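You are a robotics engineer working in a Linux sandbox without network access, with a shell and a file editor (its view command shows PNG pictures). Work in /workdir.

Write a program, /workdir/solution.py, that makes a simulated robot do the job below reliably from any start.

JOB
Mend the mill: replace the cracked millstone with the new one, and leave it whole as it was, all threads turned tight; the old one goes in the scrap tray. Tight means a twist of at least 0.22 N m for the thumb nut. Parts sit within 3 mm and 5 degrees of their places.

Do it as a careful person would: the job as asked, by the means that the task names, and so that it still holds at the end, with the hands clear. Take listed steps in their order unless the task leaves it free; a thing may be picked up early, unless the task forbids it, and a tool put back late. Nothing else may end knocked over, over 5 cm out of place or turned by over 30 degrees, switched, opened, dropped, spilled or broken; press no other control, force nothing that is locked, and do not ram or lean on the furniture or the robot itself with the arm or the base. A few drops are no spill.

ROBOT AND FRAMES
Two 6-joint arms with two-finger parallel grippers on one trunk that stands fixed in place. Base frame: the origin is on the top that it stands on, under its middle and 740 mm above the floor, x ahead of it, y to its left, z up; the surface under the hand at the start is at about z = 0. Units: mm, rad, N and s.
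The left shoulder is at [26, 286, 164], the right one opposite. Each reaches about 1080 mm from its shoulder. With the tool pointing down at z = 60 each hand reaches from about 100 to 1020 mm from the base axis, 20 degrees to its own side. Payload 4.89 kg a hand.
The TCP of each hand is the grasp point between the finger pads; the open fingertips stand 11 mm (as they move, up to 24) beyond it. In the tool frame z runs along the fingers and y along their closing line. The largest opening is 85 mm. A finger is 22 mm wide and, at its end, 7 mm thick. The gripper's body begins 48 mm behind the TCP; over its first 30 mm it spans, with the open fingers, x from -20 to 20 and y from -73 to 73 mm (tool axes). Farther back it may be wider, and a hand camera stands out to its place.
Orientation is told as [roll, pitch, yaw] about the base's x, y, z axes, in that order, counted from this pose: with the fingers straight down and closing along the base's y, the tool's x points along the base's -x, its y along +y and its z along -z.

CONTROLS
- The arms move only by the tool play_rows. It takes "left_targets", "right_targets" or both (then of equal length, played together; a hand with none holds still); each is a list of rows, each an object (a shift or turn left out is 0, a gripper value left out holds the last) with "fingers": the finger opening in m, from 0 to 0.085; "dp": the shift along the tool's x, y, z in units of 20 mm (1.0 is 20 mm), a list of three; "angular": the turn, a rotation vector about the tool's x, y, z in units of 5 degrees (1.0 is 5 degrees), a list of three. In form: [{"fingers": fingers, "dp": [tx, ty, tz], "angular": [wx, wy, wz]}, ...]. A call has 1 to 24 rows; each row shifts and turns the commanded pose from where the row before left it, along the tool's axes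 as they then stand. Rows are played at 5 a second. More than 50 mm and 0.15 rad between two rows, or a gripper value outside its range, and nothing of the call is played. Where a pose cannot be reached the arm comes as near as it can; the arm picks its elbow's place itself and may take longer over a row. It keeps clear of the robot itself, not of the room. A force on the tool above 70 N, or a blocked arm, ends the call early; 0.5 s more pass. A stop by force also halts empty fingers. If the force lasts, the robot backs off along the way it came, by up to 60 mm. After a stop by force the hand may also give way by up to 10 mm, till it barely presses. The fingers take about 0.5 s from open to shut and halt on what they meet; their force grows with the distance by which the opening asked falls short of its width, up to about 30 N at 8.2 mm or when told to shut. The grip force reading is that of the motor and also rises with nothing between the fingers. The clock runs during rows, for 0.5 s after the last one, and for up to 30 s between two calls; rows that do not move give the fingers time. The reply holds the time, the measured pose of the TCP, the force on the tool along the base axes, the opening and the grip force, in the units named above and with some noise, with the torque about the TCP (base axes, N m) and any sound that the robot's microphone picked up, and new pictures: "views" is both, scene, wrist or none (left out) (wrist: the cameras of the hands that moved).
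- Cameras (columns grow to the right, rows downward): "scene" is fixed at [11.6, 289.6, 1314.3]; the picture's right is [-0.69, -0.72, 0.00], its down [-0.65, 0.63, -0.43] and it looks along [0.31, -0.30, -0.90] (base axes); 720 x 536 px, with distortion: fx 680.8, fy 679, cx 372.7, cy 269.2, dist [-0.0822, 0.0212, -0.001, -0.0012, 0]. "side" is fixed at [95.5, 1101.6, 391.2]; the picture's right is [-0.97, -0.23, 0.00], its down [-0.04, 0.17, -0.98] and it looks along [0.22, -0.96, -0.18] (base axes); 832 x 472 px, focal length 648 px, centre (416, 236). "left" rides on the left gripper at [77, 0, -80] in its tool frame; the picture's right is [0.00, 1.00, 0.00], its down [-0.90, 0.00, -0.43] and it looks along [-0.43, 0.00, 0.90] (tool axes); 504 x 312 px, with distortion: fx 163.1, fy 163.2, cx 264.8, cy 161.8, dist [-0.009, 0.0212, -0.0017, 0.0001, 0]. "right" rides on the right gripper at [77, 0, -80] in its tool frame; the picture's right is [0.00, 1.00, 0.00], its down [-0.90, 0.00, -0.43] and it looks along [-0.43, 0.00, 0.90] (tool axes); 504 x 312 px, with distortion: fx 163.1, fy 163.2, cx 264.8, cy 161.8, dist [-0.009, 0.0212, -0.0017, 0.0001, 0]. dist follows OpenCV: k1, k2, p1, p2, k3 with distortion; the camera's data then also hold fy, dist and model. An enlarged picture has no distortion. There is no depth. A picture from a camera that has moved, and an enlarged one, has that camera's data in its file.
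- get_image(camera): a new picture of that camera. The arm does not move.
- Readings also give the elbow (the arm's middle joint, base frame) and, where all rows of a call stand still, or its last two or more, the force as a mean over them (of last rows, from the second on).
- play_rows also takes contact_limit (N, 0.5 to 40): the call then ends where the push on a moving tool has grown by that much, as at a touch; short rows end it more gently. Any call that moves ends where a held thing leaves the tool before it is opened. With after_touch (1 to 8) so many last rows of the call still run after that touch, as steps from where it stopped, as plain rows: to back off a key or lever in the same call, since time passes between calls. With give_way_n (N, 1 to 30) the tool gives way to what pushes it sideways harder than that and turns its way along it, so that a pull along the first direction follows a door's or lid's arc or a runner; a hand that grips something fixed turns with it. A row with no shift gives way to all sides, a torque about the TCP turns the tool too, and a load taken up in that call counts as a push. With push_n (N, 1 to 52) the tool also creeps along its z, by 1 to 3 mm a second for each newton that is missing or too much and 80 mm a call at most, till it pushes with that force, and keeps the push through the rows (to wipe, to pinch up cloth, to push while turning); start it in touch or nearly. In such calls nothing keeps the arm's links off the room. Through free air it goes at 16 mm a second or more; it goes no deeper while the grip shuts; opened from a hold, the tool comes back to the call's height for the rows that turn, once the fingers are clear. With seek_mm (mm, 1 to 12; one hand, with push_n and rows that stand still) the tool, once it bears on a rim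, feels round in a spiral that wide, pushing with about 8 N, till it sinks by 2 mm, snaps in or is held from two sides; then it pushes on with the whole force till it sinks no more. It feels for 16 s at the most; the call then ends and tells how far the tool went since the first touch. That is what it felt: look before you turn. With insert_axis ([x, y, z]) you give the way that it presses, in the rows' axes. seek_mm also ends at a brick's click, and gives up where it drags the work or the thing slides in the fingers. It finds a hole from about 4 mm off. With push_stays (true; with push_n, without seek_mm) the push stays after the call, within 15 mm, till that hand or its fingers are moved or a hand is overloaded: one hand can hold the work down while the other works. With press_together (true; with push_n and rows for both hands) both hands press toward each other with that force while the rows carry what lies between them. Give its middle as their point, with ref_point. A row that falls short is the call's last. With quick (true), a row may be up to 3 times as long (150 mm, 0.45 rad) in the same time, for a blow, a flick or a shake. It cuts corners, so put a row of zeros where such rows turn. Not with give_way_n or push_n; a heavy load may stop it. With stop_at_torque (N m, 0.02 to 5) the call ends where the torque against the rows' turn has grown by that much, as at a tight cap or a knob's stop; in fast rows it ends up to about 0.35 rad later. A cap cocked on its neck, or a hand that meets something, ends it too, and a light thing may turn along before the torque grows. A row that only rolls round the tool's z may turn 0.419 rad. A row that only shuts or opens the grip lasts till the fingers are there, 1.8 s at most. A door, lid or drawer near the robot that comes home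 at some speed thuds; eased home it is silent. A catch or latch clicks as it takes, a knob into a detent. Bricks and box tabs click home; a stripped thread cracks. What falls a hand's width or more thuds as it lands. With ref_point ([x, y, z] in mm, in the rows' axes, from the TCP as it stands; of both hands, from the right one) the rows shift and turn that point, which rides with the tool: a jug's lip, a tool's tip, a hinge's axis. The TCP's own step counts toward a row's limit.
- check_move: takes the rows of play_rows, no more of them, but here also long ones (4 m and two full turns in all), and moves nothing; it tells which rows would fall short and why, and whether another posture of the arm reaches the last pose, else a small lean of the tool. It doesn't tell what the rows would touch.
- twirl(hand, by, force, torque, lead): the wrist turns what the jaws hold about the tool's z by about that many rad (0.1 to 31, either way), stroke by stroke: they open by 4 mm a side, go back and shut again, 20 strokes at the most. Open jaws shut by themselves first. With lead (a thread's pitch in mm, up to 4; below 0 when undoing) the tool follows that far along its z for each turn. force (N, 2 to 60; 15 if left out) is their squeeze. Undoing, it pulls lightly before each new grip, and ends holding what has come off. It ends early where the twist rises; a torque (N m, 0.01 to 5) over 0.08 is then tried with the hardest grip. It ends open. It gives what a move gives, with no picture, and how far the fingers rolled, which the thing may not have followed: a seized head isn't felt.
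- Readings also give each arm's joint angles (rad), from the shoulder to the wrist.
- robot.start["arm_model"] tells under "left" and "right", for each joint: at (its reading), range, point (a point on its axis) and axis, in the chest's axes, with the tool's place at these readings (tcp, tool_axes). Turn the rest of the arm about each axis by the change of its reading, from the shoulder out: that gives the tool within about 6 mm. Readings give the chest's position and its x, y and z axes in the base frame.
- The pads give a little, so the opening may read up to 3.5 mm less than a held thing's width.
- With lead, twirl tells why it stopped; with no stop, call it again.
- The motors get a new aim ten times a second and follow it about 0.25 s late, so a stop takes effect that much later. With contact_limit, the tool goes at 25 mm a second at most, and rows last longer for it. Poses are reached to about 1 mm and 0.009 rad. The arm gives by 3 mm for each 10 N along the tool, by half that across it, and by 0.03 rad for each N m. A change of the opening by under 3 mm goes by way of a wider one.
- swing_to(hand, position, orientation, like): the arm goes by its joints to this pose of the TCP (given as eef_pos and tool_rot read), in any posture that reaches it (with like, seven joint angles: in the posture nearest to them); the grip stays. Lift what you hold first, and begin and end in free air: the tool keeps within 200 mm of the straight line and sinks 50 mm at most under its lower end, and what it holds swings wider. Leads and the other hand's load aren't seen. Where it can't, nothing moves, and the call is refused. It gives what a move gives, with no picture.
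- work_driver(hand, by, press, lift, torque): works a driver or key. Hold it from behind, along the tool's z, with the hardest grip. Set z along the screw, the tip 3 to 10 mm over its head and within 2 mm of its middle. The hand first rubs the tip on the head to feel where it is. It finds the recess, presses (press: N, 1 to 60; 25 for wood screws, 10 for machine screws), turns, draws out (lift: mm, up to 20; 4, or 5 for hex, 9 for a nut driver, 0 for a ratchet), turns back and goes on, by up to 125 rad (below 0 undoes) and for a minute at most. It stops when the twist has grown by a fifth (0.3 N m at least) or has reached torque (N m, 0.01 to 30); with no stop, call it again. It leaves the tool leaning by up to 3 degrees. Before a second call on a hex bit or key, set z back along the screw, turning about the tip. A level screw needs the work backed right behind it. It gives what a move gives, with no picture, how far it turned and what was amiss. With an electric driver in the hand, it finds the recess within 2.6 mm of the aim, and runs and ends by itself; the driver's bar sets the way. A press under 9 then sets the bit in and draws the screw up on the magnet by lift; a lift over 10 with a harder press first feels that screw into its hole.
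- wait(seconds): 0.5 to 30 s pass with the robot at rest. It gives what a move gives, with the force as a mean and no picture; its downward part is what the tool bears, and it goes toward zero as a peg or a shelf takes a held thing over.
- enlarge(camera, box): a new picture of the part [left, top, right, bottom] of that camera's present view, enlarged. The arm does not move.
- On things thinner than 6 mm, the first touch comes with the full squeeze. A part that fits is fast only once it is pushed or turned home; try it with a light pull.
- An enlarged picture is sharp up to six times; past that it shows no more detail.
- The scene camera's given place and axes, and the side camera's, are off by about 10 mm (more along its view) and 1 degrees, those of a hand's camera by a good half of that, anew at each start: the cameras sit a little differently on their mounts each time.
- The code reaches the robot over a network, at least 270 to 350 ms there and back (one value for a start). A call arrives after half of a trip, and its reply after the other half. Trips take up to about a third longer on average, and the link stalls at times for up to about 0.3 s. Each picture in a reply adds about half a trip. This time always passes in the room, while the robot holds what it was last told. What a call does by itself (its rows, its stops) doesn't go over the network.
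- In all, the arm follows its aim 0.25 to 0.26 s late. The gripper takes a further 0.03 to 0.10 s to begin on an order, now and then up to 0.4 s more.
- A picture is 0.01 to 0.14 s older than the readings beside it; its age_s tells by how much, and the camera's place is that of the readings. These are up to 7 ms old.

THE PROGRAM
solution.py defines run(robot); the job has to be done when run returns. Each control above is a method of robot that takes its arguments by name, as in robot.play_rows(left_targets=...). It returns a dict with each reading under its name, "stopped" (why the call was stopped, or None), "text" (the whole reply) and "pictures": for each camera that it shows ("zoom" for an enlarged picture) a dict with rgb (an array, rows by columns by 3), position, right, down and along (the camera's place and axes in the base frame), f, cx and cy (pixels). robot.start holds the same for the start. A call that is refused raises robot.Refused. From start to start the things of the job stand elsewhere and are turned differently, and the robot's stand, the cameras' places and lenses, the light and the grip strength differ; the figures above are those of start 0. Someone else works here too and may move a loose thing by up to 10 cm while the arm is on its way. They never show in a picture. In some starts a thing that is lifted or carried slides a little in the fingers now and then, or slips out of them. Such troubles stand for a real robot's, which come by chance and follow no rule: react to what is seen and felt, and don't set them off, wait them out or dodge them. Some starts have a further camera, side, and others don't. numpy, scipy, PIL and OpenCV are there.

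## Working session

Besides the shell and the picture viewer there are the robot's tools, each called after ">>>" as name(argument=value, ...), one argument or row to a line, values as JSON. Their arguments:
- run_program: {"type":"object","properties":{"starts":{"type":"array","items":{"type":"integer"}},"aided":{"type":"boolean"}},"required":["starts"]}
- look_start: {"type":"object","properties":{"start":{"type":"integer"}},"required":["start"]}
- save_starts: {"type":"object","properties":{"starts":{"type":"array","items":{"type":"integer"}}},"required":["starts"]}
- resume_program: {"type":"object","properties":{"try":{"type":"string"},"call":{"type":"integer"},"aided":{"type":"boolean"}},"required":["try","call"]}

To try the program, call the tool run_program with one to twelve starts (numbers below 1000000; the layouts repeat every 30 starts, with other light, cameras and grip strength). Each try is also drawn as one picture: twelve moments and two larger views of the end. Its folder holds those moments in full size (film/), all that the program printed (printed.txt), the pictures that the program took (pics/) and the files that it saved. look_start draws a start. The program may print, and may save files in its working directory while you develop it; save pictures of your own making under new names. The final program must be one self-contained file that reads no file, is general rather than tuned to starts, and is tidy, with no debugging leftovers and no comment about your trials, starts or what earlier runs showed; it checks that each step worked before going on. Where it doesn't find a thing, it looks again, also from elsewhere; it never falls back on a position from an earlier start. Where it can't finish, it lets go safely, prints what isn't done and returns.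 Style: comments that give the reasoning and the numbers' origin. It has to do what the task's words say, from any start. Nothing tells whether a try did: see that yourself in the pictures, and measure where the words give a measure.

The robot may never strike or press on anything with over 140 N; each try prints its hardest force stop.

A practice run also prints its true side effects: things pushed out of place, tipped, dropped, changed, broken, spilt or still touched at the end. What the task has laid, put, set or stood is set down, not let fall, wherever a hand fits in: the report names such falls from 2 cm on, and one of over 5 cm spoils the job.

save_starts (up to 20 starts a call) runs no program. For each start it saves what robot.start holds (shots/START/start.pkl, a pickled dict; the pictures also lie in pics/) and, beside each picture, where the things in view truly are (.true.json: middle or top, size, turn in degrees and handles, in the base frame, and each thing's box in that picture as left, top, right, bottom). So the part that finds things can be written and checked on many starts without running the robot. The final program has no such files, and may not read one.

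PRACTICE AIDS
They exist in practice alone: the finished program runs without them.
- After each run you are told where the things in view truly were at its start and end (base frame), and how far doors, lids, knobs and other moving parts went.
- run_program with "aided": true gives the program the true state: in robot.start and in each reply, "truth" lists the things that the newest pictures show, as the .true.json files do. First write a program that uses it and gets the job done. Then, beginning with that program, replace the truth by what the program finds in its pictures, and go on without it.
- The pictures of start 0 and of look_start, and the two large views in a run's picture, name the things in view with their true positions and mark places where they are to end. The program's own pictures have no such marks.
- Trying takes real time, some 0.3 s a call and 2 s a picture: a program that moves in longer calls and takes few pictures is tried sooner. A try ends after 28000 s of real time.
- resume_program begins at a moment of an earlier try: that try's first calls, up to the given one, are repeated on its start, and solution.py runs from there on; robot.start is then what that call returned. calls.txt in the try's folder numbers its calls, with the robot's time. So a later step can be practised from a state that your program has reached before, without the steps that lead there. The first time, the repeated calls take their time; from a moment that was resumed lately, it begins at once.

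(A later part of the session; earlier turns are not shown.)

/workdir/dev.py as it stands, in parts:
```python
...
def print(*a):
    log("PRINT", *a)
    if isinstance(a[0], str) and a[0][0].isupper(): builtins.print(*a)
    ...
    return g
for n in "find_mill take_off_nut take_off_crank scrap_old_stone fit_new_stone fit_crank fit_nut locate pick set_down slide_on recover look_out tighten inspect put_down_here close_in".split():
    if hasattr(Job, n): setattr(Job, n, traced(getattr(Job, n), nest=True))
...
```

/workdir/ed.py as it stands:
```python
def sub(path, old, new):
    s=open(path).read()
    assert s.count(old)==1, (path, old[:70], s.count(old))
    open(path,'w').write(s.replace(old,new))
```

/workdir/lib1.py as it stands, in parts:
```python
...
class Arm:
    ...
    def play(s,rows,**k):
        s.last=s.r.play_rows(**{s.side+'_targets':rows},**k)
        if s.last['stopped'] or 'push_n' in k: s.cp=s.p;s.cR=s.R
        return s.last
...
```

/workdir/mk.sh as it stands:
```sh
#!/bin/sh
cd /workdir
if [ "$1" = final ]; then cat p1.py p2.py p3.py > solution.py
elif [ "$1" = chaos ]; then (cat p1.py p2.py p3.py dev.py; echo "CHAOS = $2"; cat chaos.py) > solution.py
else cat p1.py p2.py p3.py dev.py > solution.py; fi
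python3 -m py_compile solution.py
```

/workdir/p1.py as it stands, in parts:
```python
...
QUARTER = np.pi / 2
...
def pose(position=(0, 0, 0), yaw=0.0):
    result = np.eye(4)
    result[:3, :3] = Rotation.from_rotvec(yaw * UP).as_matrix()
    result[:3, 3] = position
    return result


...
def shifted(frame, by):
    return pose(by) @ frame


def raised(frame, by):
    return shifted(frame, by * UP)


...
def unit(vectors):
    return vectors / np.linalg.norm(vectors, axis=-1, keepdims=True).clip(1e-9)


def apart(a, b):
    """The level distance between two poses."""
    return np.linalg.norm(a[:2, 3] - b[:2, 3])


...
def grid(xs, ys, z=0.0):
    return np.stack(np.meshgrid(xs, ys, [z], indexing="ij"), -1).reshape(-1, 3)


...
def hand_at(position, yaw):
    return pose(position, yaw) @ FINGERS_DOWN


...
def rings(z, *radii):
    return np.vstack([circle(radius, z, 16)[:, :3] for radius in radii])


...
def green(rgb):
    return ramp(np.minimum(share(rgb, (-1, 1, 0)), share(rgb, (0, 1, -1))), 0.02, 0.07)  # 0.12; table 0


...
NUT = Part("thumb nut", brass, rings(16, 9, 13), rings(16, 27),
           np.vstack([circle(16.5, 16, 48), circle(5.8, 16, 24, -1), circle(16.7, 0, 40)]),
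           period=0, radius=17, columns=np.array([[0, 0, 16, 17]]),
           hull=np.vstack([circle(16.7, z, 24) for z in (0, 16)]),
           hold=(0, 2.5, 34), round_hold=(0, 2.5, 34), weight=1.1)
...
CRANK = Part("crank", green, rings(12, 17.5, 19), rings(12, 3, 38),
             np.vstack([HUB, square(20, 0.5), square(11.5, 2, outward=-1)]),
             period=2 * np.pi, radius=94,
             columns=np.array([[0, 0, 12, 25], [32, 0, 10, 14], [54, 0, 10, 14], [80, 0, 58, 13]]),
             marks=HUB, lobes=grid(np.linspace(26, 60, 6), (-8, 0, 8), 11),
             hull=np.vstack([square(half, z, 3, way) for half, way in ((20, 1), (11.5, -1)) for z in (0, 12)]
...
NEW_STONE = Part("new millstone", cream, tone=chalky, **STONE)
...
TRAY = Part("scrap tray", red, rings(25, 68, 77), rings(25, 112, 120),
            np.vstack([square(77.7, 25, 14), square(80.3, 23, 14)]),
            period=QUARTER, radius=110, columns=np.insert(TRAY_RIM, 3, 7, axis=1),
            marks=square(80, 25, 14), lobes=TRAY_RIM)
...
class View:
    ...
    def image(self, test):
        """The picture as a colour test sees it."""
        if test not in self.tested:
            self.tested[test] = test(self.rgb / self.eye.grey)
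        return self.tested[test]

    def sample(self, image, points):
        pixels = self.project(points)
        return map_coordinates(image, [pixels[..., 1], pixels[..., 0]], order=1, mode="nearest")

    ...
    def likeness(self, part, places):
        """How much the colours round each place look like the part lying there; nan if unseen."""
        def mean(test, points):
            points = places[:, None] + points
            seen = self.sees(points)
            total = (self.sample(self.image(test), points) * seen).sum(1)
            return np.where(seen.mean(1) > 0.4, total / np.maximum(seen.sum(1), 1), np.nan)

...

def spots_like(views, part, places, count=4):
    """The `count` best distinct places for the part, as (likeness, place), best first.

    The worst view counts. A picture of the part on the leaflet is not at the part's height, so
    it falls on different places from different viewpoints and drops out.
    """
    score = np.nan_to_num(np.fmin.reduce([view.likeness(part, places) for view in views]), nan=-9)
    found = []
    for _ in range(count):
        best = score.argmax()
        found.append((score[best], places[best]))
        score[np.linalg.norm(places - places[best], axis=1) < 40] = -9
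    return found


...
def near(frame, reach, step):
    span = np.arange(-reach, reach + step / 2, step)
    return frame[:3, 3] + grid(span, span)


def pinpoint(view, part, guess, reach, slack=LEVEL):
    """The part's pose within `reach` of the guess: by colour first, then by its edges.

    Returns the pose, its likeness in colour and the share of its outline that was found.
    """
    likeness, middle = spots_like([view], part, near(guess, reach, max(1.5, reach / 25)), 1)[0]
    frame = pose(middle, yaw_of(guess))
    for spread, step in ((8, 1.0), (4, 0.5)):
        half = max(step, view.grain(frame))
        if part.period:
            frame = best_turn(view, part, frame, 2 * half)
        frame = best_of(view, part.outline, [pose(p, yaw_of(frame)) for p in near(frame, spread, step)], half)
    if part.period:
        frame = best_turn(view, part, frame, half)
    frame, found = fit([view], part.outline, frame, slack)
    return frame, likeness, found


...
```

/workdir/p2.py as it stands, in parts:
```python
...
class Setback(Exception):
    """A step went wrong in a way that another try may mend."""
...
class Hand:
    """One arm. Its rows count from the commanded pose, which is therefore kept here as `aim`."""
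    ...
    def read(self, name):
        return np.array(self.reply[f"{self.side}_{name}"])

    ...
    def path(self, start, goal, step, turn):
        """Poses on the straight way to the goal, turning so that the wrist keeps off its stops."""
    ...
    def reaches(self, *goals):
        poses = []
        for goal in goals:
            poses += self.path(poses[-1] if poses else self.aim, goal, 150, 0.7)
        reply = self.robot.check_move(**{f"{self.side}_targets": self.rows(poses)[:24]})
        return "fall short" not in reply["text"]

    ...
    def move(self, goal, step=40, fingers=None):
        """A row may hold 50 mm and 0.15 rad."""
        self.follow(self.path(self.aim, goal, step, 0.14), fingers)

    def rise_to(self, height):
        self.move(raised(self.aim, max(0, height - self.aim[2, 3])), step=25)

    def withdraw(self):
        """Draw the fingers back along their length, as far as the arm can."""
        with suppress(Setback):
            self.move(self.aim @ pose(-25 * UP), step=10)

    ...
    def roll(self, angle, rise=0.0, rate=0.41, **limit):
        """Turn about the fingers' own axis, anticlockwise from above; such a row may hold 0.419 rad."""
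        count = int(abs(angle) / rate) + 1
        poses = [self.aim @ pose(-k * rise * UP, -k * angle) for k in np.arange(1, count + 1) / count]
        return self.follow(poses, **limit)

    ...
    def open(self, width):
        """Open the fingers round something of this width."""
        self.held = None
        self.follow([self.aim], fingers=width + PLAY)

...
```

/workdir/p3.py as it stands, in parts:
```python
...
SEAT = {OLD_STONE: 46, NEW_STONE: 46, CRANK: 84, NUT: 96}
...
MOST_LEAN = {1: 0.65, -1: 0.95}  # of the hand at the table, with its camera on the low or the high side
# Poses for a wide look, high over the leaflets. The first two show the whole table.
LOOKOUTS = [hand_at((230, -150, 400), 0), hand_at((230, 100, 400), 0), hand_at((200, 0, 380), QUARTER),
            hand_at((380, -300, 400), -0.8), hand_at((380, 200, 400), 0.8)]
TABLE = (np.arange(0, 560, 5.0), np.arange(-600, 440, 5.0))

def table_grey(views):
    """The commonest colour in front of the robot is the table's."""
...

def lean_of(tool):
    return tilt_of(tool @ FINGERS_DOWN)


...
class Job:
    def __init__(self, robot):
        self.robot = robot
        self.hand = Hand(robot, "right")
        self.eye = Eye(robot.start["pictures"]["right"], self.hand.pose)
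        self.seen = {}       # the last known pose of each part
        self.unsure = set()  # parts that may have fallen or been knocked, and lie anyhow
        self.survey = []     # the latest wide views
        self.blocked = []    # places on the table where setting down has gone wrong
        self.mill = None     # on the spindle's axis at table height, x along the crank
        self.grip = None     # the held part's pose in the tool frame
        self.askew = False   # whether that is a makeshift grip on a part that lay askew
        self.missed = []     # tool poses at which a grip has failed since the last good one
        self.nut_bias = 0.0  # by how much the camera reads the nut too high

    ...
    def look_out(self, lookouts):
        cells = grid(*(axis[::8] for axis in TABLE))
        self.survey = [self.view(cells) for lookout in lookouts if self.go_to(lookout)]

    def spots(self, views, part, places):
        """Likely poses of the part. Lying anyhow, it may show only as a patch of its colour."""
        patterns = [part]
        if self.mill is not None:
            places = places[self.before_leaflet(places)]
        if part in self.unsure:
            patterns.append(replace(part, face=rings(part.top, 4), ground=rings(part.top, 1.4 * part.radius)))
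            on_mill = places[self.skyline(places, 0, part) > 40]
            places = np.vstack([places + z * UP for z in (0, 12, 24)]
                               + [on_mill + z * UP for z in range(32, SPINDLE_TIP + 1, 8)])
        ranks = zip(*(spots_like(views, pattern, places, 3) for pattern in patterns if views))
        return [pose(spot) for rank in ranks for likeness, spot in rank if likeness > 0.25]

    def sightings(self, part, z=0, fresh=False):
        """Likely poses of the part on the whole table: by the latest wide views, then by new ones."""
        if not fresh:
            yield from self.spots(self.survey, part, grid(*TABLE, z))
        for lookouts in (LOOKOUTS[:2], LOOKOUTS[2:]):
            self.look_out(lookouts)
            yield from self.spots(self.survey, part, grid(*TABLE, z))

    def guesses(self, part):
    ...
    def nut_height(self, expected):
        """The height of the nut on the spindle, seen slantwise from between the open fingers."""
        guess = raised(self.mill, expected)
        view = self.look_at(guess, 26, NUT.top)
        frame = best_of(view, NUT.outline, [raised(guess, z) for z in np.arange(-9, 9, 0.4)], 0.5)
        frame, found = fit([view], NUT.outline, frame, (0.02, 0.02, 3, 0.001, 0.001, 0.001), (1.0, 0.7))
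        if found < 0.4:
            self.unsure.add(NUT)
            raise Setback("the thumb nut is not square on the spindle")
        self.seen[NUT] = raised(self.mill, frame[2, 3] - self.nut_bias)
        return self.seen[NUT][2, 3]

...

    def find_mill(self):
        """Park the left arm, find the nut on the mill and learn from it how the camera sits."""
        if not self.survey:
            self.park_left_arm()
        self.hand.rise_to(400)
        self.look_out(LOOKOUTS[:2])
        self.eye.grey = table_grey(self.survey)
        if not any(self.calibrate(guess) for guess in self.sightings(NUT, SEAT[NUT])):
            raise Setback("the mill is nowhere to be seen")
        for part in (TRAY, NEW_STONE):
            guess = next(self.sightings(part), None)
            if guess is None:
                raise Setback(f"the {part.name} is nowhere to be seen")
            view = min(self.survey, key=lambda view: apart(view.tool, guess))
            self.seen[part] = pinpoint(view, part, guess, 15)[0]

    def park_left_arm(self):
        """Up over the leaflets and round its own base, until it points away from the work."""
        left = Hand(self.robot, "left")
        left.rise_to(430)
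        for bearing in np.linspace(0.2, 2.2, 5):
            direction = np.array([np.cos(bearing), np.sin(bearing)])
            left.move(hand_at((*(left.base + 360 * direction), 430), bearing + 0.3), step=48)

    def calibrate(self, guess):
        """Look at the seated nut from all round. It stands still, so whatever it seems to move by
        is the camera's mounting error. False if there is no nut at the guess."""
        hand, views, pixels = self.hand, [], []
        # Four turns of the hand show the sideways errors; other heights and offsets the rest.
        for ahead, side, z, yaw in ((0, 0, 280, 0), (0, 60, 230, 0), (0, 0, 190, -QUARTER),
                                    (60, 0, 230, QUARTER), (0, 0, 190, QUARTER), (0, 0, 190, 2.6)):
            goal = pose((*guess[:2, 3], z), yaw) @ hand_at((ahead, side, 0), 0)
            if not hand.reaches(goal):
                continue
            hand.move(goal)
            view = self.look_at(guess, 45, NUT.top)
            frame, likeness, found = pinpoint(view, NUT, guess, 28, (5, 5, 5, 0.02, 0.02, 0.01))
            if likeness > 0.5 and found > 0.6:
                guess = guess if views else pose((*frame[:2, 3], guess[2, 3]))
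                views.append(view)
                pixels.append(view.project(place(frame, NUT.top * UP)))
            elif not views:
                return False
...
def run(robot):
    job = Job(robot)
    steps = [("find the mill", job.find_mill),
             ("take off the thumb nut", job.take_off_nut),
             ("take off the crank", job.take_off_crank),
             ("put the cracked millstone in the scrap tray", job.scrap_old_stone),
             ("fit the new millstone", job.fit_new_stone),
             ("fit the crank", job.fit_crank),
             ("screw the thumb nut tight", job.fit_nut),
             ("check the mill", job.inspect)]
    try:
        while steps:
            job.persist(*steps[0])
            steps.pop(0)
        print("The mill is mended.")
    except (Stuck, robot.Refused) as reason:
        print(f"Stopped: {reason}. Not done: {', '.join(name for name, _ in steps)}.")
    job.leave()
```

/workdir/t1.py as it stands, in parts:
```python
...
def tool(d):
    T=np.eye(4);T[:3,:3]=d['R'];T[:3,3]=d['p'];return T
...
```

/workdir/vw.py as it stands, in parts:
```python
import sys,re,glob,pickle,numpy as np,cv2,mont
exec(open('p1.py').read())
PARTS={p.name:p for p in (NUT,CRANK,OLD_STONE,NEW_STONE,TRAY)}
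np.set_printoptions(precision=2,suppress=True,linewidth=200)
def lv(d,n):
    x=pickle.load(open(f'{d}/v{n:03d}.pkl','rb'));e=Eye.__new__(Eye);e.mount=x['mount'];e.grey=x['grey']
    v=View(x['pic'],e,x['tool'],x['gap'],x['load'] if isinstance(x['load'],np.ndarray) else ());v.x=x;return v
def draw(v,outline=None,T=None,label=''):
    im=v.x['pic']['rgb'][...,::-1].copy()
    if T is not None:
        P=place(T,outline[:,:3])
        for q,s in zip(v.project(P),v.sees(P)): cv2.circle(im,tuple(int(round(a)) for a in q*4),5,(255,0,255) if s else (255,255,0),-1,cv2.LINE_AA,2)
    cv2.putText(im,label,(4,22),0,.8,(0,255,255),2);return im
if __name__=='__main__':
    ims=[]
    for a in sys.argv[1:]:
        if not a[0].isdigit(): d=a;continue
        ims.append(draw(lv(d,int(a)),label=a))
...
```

```bash
cd /workdir && cat > t9.py <<'EOF'
import sys,glob,re,os,time
from vw import *
exec(open('p2.py').read()); exec(open('p3.py').read())
from scipy.ndimage import maximum_filter
seen=set()
for d in sorted(glob.glob('runs/*_start*'))[::-1]:
    s=d.split('start')[1]
    if s in seen or not os.path.exists(d+'/v001.pkl'): continue
    try:
        vs=[lv(d,0),lv(d,1)]
    except Exception as e: continue
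    if abs(vs[0].tool[2,3]-400)>10: continue
    T={t['name']:np.array(t['centre']) for v in vs for t in v.x['truth']}
    if 'thumb nut' not in T: continue
    seen.add(s)
    g=table_grey(vs)
    for v in vs: v.eye.grey=g
    P=grid(*TABLE,96); true=np.linalg.norm(P[:,:2]-T['thumb nut'][:2],axis=1)
    L=[np.nan_to_num(v.likeness(NUT,P),nan=np.inf) for v in vs]
    def rep(sc):
        sc=np.where(np.isfinite(sc),sc,-9)
        i=np.argmax(np.where(true<28,sc,-9)); j=np.argmax(np.where(true>40,sc,-9))
        return '%.2f(%2.0f) /%.2f'%(sc[i],true[i],sc[j])
    def dil(l,n):
        m=maximum_filter(np.where(np.isfinite(l),l,-9).reshape(len(TABLE[0]),-1),n).ravel()
        return np.where(np.isfinite(l),m,np.inf)
    out=[rep(np.minimum(*L)),rep(np.minimum(dil(L[0],3),dil(L[1],3))),rep(np.minimum(dil(L[0],5),dil(L[1],5)))]
    # brass ring with green round it
    G=[]
    for v in vs:
        pts=grid(*TABLE,84)[:,None]+rings(12,24,32,42)
        G.append((v.sample(v.image(green),pts)).mean(1))
    out.append(rep(np.minimum(dil(L[0]+2*G[0],3),dil(L[1]+2*G[1],3))))
    print(s.rjust(3),g.round(0),' | '.join(out),flush=True)
EOF
python3 t9.py
```

```text
 39 [116. 112. 105.] 0.79(10) /0.35 | 0.79( 7) /0.35 | 0.79(10) /0.45 | 1.36( 7) /0.69
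 38 [95. 94. 86.] 0.82( 5) /0.57 | 0.82( 5) /0.57 | 0.82(11) /0.57 | 1.40( 5) /0.65
 37 [165. 157. 141.] 0.61(11) /0.33 | 0.64(16) /0.38 | 0.64(20) /0.38 | 1.14(15) /0.64
 36 [110. 107.  95.] 0.47( 5) /0.61 | 0.78( 5) /0.61 | 0.78(11) /0.61 | 1.28( 5) /0.61
 35 [130. 127. 122.] 0.67(10) /0.13 | 0.74(11) /0.15 | 0.74(18) /0.19 | 1.33(16) /0.59
 34 [126. 119. 103.] 0.89( 5) /0.63 | 0.89(11) /0.63 | 0.89(18) /0.63 | 1.34(11) /0.65
 33 [121. 111.  96.] 0.85( 5) /0.32 | 0.85(11) /0.44 | 0.85(18) /0.63 | 1.42(11) /0.65
 32 [123. 119. 108.] 0.69( 5) /0.30 | 0.80( 0) /0.43 | 0.80( 7) /0.49 | 1.34( 5) /0.67
 31 [125. 119. 109.] 0.74( 5) /0.85 | 0.85( 7) /0.85 | 0.85(14) /0.85 | 1.36( 7) /0.85
 30 [161. 154. 146.] 0.21(15) /0.11 | 0.50(15) /0.26 | 0.56(21) /0.33 | 1.03(16) /0.66
 29 [121. 115. 107.] 0.79(11) /0.73 | 0.80(15) /0.73 | 0.80(21) /0.73 | 1.30(15) /0.73
 28 [87. 84. 77.] 0.84( 5) /0.55 | 0.89( 7) /0.55 | 0.89(10) /0.55 | 1.46( 5) /0.67
 27 [106. 108. 100.] 0.78(10) /0.30 | 0.78( 7) /0.39 | 0.78(10) /0.54 | 1.36( 7) /0.67
 26 [115. 108.  97.] 0.73(11) /0.32 | 0.82(16) /0.46 | 0.82(22) /0.47 | 1.37(18) /0.67
 25 [113. 116. 111.] 0.59( 5) /0.08 | 0.65( 8) /0.09 | 0.66(12) /0.09 | 1.16(12) /0.54
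 24 [117. 110.  96.] 0.79( 5) /0.32 | 0.79(11) /0.49 | 0.79(18) /0.51 | 1.40(11) /0.68
 22 [101.  97.  90.] 0.80( 7) /0.37 | 0.80( 0) /0.56 | 0.80( 7) /0.64 | 1.33( 0) /0.67
 21 [122. 127. 128.] 0.55( 5) /0.53 | 0.64( 7) /0.53 | 0.64(14) /0.53 | 1.11(11) /0.63
 19 [108. 112. 109.] 0.75(11) /0.77 | 0.81(11) /0.77 | 0.81(11) /0.77 | 1.43(11) /0.77
 18 [120. 114. 106.] 0.72( 0) /0.33 | 0.76( 7) /0.47 | 0.76(14) /0.55 | 1.28( 7) /0.66
 15 [111. 107. 100.] 0.69( 0) /0.34 | 0.75(11) /0.46 | 0.75(18) /0.48 | 1.31(11) /0.65
  8 [128. 121. 115.] 0.75( 7) /0.50 | 0.76( 5) /0.50 | 0.76(11) /0.50 | 1.32(10) /0.65
  5 [118. 109.  98.] 0.76(10) /0.14 | 0.85(12) /0.16 | 0.85(19) /0.29 | 1.42(12) /0.60
  4 [116. 109.  99.] 0.79( 0) /0.39 | 0.81( 5) /0.46 | 0.81(11) /0.64 | 1.36( 7) /0.65
 14 [108. 105.  98.] 0.78(10) /0.45 | 0.78( 7) /0.45 | 0.78(10) /0.45 | 1.35( 7) /0.67
 13 [116. 119. 117.] 0.68( 5) /0.34 | 0.70(11) /0.43 | 0.70(18) /0.43 | 1.29(11) /0.68
 12 [120. 114. 106.] 0.73(11) /0.56 | 0.77(11) /0.56 | 0.77(11) /0.56 | 1.42(11) /0.66
  9 [109. 101.  91.] 0.65(11) /0.67 | 0.74(10) /0.67 | 0.74(16) /0.67 | 1.31(10) /0.70
  6 [130. 120. 110.] 0.57( 5) /0.59 | 0.75( 5) /0.59 | 0.75(11) /0.59 | 1.34( 0) /0.62
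 20 [101.  97.  89.] 0.82( 5) /0.48 | 0.83( 7) /0.55 | 0.83(14) /0.64 | 1.36(11) /0.67
 17 [119. 127. 123.] 0.56( 5) /0.09 | 0.66( 8) /0.09 | 0.66(11) /0.22 | 1.12( 6) /0.54
  7 [113. 107.  96.] 0.78( 7) /0.25 | 0.80(11) /0.45 | 0.80(18) /0.60 | 1.34(14) /0.68
  2 [88. 86. 78.] 0.73(12) /0.56 | 0.92(17) /0.56 | 0.92(21) /0.56 | 1.42(17) /0.66
 11 [114. 123. 121.] 0.68( 5) /0.27 | 0.72( 5) /0.35 | 0.72(11) /0.52 | 1.31( 5) /0.67
  1 [110. 104.  91.] 0.49( 5) /0.58 | 0.82(10) /0.58 | 0.82(16) /0.58 | 1.31(11) /0.59
 23 [104.  94.  81.] 0.81( 1) /0.50 | 0.81( 8) /0.59 | 0.81(15) /0.59 | 1.41( 8) /0.70
 16 [156. 147. 126.] 0.65( 0) /0.30 | 0.67( 5) /0.37 | 0.67(11) /0.39 | 1.21( 7) /0.65
 10 [112. 108. 100.] 0.71(10) /0.40 | 0.80(11) /0.50 | 0.80(18) /0.50 | 1.37(11) /0.69
  3 [105. 103.  97.] 0.74( 5) /0.16 | 0.84( 5) /0.20 | 0.84(11) /0.20 | 1.26(11) /0.66
  0 [110. 103.  90.] 0.83( 6) /0.74 | 0.83(12) /0.74 | 0.83(19) /0.74 | 1.49( 8) /0.74
```

```bash
cd /workdir && python3 - <<'EOF'
s=open('t9.py').read()
a=s.index("    out=[rep")
s=s[:a]+'''    collar=replace(CRANK, face=rings(0,24,32,42), ground=rings(0,110))
    G=[np.nan_to_num(v.likeness(collar,P),nan=np.inf) for v in vs]
    M=[np.minimum(l,3*g) for l,g in zip(L,G)]
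    out=[rep(np.minimum(*M)),rep(np.minimum(dil(M[0],5),dil(M[1],5))),rep(np.maximum(*[np.where(np.isfinite(m),m,-9) for m in M])),rep(sum(np.where(np.isfinite(m),m.clip(0),0) for m in M))]
    print(s.rjust(3),g.round(0),' | '.join(out),flush=True)
'''
open('t10.py','w').write(s)
EOF
python3 t10.py
```

```text
 39 [116. 112. 105.] 0.74(10) /0.45 | 0.77(10) /0.45 | 1.22(18) /1.09 | 1.53(10) /1.09
 38 [95. 94. 86.] 0.78( 0) /0.34 | 0.82(11) /0.48 | 0.82( 0) /0.55 | 1.60( 0) /0.67
 37 [165. 157. 141.] 0.61(11) /0.20 | 0.62(20) /0.20 | 0.72(10) /0.72 | 1.22(11) /0.72
 36 [110. 107.  95.] 0.47( 5) /0.09 | 0.71(11) /0.09 | 0.78( 5) /0.27 | 1.07( 5) /0.27
 35 [130. 127. 122.] 0.67(10) /0.04 | 0.68(18) /0.06 | 0.78(10) /0.36 | 1.45(10) /0.36
 34 [126. 119. 103.] 0.69(10) /0.09 | 0.69(22) /0.09 | 0.89( 5) /0.41 | 1.55( 5) /0.41
 33 [121. 111.  96.] 0.85( 5) /0.12 | 0.85(18) /0.12 | 0.85( 5) /0.37 | 1.70( 5) /0.37
 32 [123. 119. 108.] 0.69( 5) /0.41 | 0.74( 7) /0.41 | 0.81( 5) /1.00 | 1.49( 5) /1.00
 31 [125. 119. 109.] 0.74( 5) /0.10 | 0.78(14) /0.10 | 0.87( 0) /0.28 | 1.52( 5) /0.28
 30 [161. 154. 146.] 0.21(15) /0.14 | 0.56(21) /0.16 | 0.57(11) /0.86 | 0.65(16) /0.86
 29 [121. 115. 107.] 0.75(11) /0.07 | 0.75(21) /0.16 | 0.80(11) /0.16 | 1.56(11) /0.16
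 28 [87. 84. 77.] 0.84( 5) /0.12 | 0.84(11) /0.17 | 0.89( 5) /0.94 | 1.72( 5) /0.94
 27 [106. 108. 100.] 0.78(10) /0.45 | 0.78(10) /0.45 | 0.83( 5) /0.45 | 1.60(10) /0.45
 26 [115. 108.  97.] 0.73(11) /0.09 | 0.73(25) /0.19 | 0.82(14) /0.86 | 1.53(11) /0.86
 25 [113. 116. 111.] 0.59( 5) /0.04 | 0.60(15) /0.25 | 0.68(10) /0.35 | 1.19( 5) /0.35
 24 [117. 110.  96.] 0.79( 5) /0.10 | 0.79(18) /0.11 | 0.80( 5) /0.94 | 1.59( 5) /0.94
 22 [101.  97.  90.] 0.74( 7) /0.30 | 0.74( 7) /0.41 | 0.79( 7) /0.57 | 1.54( 7) /0.71
 21 [122. 127. 128.] 0.55( 5) /0.03 | 0.58(14) /0.03 | 0.64(10) /0.33 | 1.16( 5) /0.33
 19 [108. 112. 109.] 0.66(10) /0.23 | 0.81(11) /0.23 | 0.83(16) /0.60 | 1.40( 7) /0.60
 18 [120. 114. 106.] 0.66( 5) /0.05 | 0.71(11) /0.06 | 0.72( 7) /0.31 | 1.33( 5) /0.31
 15 [111. 107. 100.] 0.69( 0) /0.53 | 0.75(18) /0.53 | 0.84( 5) /1.00 | 1.51( 5) /1.00
  8 [128. 121. 115.] 0.75( 7) /0.21 | 0.75(16) /0.32 | 0.77( 7) /0.32 | 1.53( 7) /0.32
  5 [118. 109.  98.] 0.76(10) /0.10 | 0.85(19) /0.31 | 0.87(10) /0.52 | 1.63(10) /0.52
  4 [116. 109.  99.] 0.79( 0) /0.08 | 0.79(14) /0.08 | 0.81( 0) /0.34 | 1.60( 0) /0.34
 14 [108. 105.  98.] 0.74(11) /0.13 | 0.74(15) /0.13 | 0.78(10) /0.46 | 1.51(10) /0.46
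 13 [116. 119. 117.] 0.60( 5) /0.17 | 0.70(18) /0.17 | 0.71(10) /1.00 | 1.30( 5) /1.00
 12 [120. 114. 106.] 0.64(11) /0.37 | 0.77(11) /0.37 | 0.86(10) /0.58 | 1.38(10) /0.58
  9 [109. 101.  91.] 0.65(11) /0.05 | 0.78( 7) /0.18 | 1.03(21) /0.86 | 1.38( 7) /0.86
  6 [130. 120. 110.] 0.57( 5) /0.22 | 0.75( 7) /0.22 | 0.82( 7) /0.44 | 1.36( 7) /0.44
 20 [101.  97.  89.] 0.74( 5) /0.09 | 0.75(18) /0.09 | 0.82( 7) /0.40 | 1.54( 7) /0.40
 17 [119. 127. 123.] 0.56( 5) /0.42 | 0.60(12) /0.42 | 0.73( 1) /0.58 | 1.16( 1) /0.58
  7 [113. 107.  96.] 0.78( 7) /0.09 | 0.78(21) /0.11 | 0.85( 7) /1.03 | 1.62( 7) /1.03
  2 [88. 86. 78.] 0.73(12) /0.40 | 0.76(21) /0.41 | 0.85(12) /0.82 | 1.58(12) /0.82
 11 [114. 123. 121.] 0.68( 5) /0.05 | 0.72(11) /0.05 | 0.75( 5) /0.29 | 1.39( 5) /0.29
  1 [110. 104.  91.] 0.49( 5) /0.06 | 0.70(18) /0.10 | 0.77( 7) /0.41 | 1.18( 5) /0.41
 23 [104.  94.  81.] 0.81( 1) /0.12 | 0.81(15) /0.12 | 0.86( 1) /1.13 | 1.67( 1) /1.13
 16 [156. 147. 126.] 0.65( 0) /0.08 | 0.65(14) /0.08 | 0.68( 5) /0.95 | 1.32( 0) /0.95
 10 [112. 108. 100.] 0.71(10) /0.09 | 0.74(18) /0.17 | 0.80(10) /1.02 | 1.50(10) /1.02
  3 [105. 103.  97.] 0.66( 0) /0.48 | 0.74(11) /0.48 | 0.86( 0) /0.48 | 1.52( 0) /0.48
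  0 [110. 103.  90.] 0.78( 8) /0.59 | 0.82(19) /0.59 | 0.89( 1) /1.04 | 1.64( 1) /1.04
```

```bash
cd /workdir && cp p1.py p2.py p3.py bak/ && python3 - <<'EOF'
from ed import sub
sub('p1.py','''def spots_like(views, part, places, count=4):
    """The `count` best distinct places for the part, as (likeness, place), best first.

    The worst view counts. A picture of the part on the leaflet is not at the part's height, so
    it falls on different places from different viewpoints and drops out.
    """
    score = np.nan_to_num(np.fmin.reduce([view.likeness(part, places) for view in views]), nan=-9)
    found = []
''','''def best_places(scores, places, count):
    """The `count` best distinct places by the scores of some views, as (score, place), best first.

    The worst view counts. A picture of a part on the leaflet is not at the part's height, so it
    falls on different places from different viewpoints and drops out.
    """
    score = np.nan_to_num(np.fmin.reduce(scores), nan=-9)
    found = []
''')
sub('p1.py','''    likeness, middle = spots_like([view], part, near(guess, reach, max(1.5, reach / 25)), 1)[0]
''','''    places = near(guess, reach, 1.5)
    likeness, middle = best_places([view.likeness(part, places)], places, 1)[0]
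''')
sub('p3.py','''        ranks = zip(*(spots_like(views, pattern, places, 3) for pattern in patterns if views))
''','''        ranks = zip(*(best_places([view.likeness(pattern, places) for view in views], places, 3)
                      for pattern in patterns if views))
''')
sub('p3.py','''def lean_of(tool):
''','''def mill_spots(views):
    """Likely poses of the nut on the mill, best first: only there is brass amid the crank's green.

    Before the camera is calibrated two views may disagree by 12 mm, so each gets a cell of play.
    """
    cells, collar = grid(*TABLE, SEAT[NUT]), replace(CRANK, face=rings(0, 24, 32, 42), ground=rings(0, 110))
    scores = []
    for view in views:  # the crank fills a third of that collar
        score = np.minimum(view.likeness(NUT, cells), 3 * view.likeness(collar, cells)).reshape(len(TABLE[0]), -1)
        scores.append(np.fmax.reduce([np.roll(score, by, (0, 1)) for by in product((-1, 0, 1), repeat=2)]).ravel())
    return [pose(spot) for score, spot in best_places(scores, cells, 3) if score > 0.15] if views else []


def lean_of(tool):
''')
sub('p3.py','''    def sightings(self, part, z=0, fresh=False):
        """Likely poses of the part on the whole table: by the latest wide views, then by new ones."""
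        if not fresh:
            yield from self.spots(self.survey, part, grid(*TABLE, z))
        for lookouts in (LOOKOUTS[:2], LOOKOUTS[2:]):
            self.look_out(lookouts)
            yield from self.spots(self.survey, part, grid(*TABLE, z))
''','''    def sightings(self, part, fresh=False):
        """Likely poses of the part on the whole table: by the latest wide views, then by new ones."""
        if not fresh:
            yield from self.spots(self.survey, part, grid(*TABLE))
        for lookouts in LOOKOUTS:
            self.look_out(lookouts)
            yield from self.spots(self.survey, part, grid(*TABLE))
''')
sub('p3.py','''# Poses for a wide look, high over the leaflets. The first two show the whole table.
LOOKOUTS = [hand_at((230, -150, 400), 0), hand_at((230, 100, 400), 0), hand_at((200, 0, 380), QUARTER),
            hand_at((380, -300, 400), -0.8), hand_at((380, 200, 400), 0.8)]
''','''# Two sets of poses for a wide look, high over the leaflets. Either shows the whole table.
LOOKOUTS = [(hand_at((230, -150, 400), 0), hand_at((230, 100, 400), 0)),
            (hand_at((200, 0, 380), QUARTER), hand_at((380, -300, 400), -0.8), hand_at((380, 200, 400), 0.8))]
''')
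sub('p3.py','''        """Park the left arm, find the nut on the mill and learn from it how the camera sits."""
        if not self.survey:
            self.park_left_arm()
        self.hand.rise_to(400)
        self.look_out(LOOKOUTS[:2])
        self.eye.grey = table_grey(self.survey)
        if not any(self.calibrate(guess) for guess in self.sightings(NUT, SEAT[NUT])):
            raise Setback("the mill is nowhere to be seen")
        for part in (TRAY, NEW_STONE):
            guess = next(self.sightings(part), None)
            if guess is None:
                raise Setback(f"the {part.name} is nowhere to be seen")
            view = min(self.survey, key=lambda view: apart(view.tool, guess))
            self.seen[part] = pinpoint(view, part, guess, 15)[0]

    def park_left_arm(self):
        """Up over the leaflets and round its own base, until it points away from the work."""
        left = Hand(self.robot, "left")
        left.rise_to(430)
        for bearing in np.linspace(0.2, 2.2, 5):
            direction = np.array([np.cos(bearing), np.sin(bearing)])
            left.move(hand_at((*(left.base + 360 * direction), 430), bearing + 0.3), step=48)
''','''        """Find the nut on the mill, and learn from it how the camera sits."""
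        for lookouts in LOOKOUTS:
            self.look_out(lookouts)
            if self.survey:
                self.eye.grey = table_grey(self.survey)
                if any(self.calibrate(guess) for guess in mill_spots(self.survey)):
                    return
        raise Setback("the mill is nowhere to be seen")

    def find_the_rest(self):
        """Note roughly where the tray and the new stone are, so as to keep clear of them."""
        for part in (TRAY, NEW_STONE):
            guess = next(self.sightings(part), None)
            if guess is None:
                raise Setback(f"the {part.name} is nowhere to be seen")
            view = min(self.survey, key=lambda view: apart(view.tool, guess))
            self.seen[part] = pinpoint(view, part, guess, 15)[0]
''')
sub('p3.py','''    def find_mill(self):
''','''    def clear_the_view(self):
        """Both hands go up over the leaflets; the left one on round its base, away from the work."""
        left = self.left
        left.rise_to(430)
        for bearing in np.linspace(0.2, 2.2, 5):
            direction = np.array([np.cos(bearing), np.sin(bearing)])
            left.move(hand_at((*(left.base + 360 * direction), 430), bearing + 0.3), step=48)
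        self.hand.rise_to(400)

    def find_mill(self):
''')
sub('p3.py','''        self.hand = Hand(robot, "right")
''','''        self.hand, self.left = Hand(robot, "right"), Hand(robot, "left")
''')
sub('p3.py','''    steps = [("find the mill", job.find_mill),
''','''    steps = [("move the arms out of the way", job.clear_the_view),
             ("find the mill", job.find_mill),
             ("find the scrap tray and the new millstone", job.find_the_rest),
''')
sub('p3.py','''            if not hand.reaches(goal):
                continue
''','''            if not hand.reaches(goal, raised(goal, 30)):  # with some reach in reserve
                continue
''')
sub('p3.py','''    return [pose(spot) for score, spot in best_places(scores, cells, 3) if score > 0.15] if views else []
''','''    return [pose(spot) for score, spot in best_places(scores, cells, 3) if score > 0.15]
''')
sub('p2.py','''    def rise_to(self, height):
        self.move(raised(self.aim, max(0, height - self.aim[2, 3])), step=25)
''','''    def rise_to(self, height):
        """Straight up; at the edge of the arm's reach, up and toward its base."""
        goal = raised(self.aim, max(0, height - self.aim[2, 3]))
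        if not self.reaches(goal):
            goal = shifted(goal, 60 * unit(np.r_[self.base - goal[:2, 3], 0]))
        self.move(goal, step=25)
''')
EOF
grep -n "spots_like\|LOOKOUTS\|park_left" *.py | grep -v "^solution\|^t[0-9]" ; cat > t11.py <<'EOF'
import sys,glob,re,os,time
from vw import *
exec(open('p2.py').read()); exec(open('p3.py').read())
seen=set()
for d in sorted(glob.glob('runs/*_start*'))[::-1]:
    s=d.split('start')[1]
    if s in seen or not os.path.exists(d+'/v001.pkl'): continue
    try: vs=[lv(d,0),lv(d,1)]
    except Exception as e: continue
    if abs(vs[0].tool[2,3]-400)>10: continue
    T={t['name']:np.array(t['centre']) for v in vs for t in v.x['truth']}
    if 'thumb nut' not in T: continue
    seen.add(s)
    g=table_grey(vs)
    for v in vs: v.eye.grey=g
    t=time.time(); sp=mill_spots(vs)
    print(s,[int(np.linalg.norm(p[:2,3]-T['thumb nut'][:2])) for p in sp],'%.1f'%(time.time()-t),end=' | ',flush=True)
d='runs/028_start30'; vs=[lv(d,n) for n in (4,5,6) if abs(lv(d,n).tool[2,3]-390)<15]
g=table_grey(vs)
for v in vs: v.eye.grey=g
print(len(vs),g,[p[:2,3] for p in mill_spots(vs)])
EOF
python3 t11.py
```

```text
p3.py:28:LOOKOUTS = [(hand_at((230, -150, 400), 0), hand_at((230, 100, 400), 0)),
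p3.py:197:        for lookouts in LOOKOUTS:
p3.py:594:        for lookouts in LOOKOUTS:
39 [7] 2.3 | 38 [5] 2.0 | 37 [15] 1.8 | 36 [5] 1.9 | 35 [11] 1.8 | 34 [15] 2.0 | 33 [11] 1.8 | 32 [0] 2.2 | 31 [7] 2.1 | 30 [15] 1.7 | 29 [15] 1.3 | 28 [5] 1.5 | 27 [7] 1.2 | 26 [18] 1.3 | 25 [7] 1.2 | 24 [11] 1.2 | 22 [0] 1.2 | 21 [7] 1.2 | 19 [11] 1.2 | 18 [5] 1.2 | 15 [11] 1.2 | 8 [10] 1.1 | 5 [11] 1.1 | 4 [7] 1.1 | 14 [11] 1.1 | 13 [11] 1.1 | 12 [11] 1.1 | 9 [10] 1.1 | 6 [0] 1.1 | 20 [11] 1.1 | 17 [6] 1.2 | 7 [14] 1.2 | 2 [16] 1.3 | 11 [5] 1.1 | 1 [11] 1.1 | 23 [7] 1.1 | 16 [7] 1.2 | 10 [11] 1.2 | 3 [5] 1.1 | 0 [12] 1.1 | 3 [168.83 161.64 153.3 ] [array([365., -15.])]
```

```bash
cd /workdir && sed -i 's/"find_mill take_off_nut/"find_mill find_the_rest take_off_nut/' dev.py && ./mk.sh && echo ok
```

```text
ok
```

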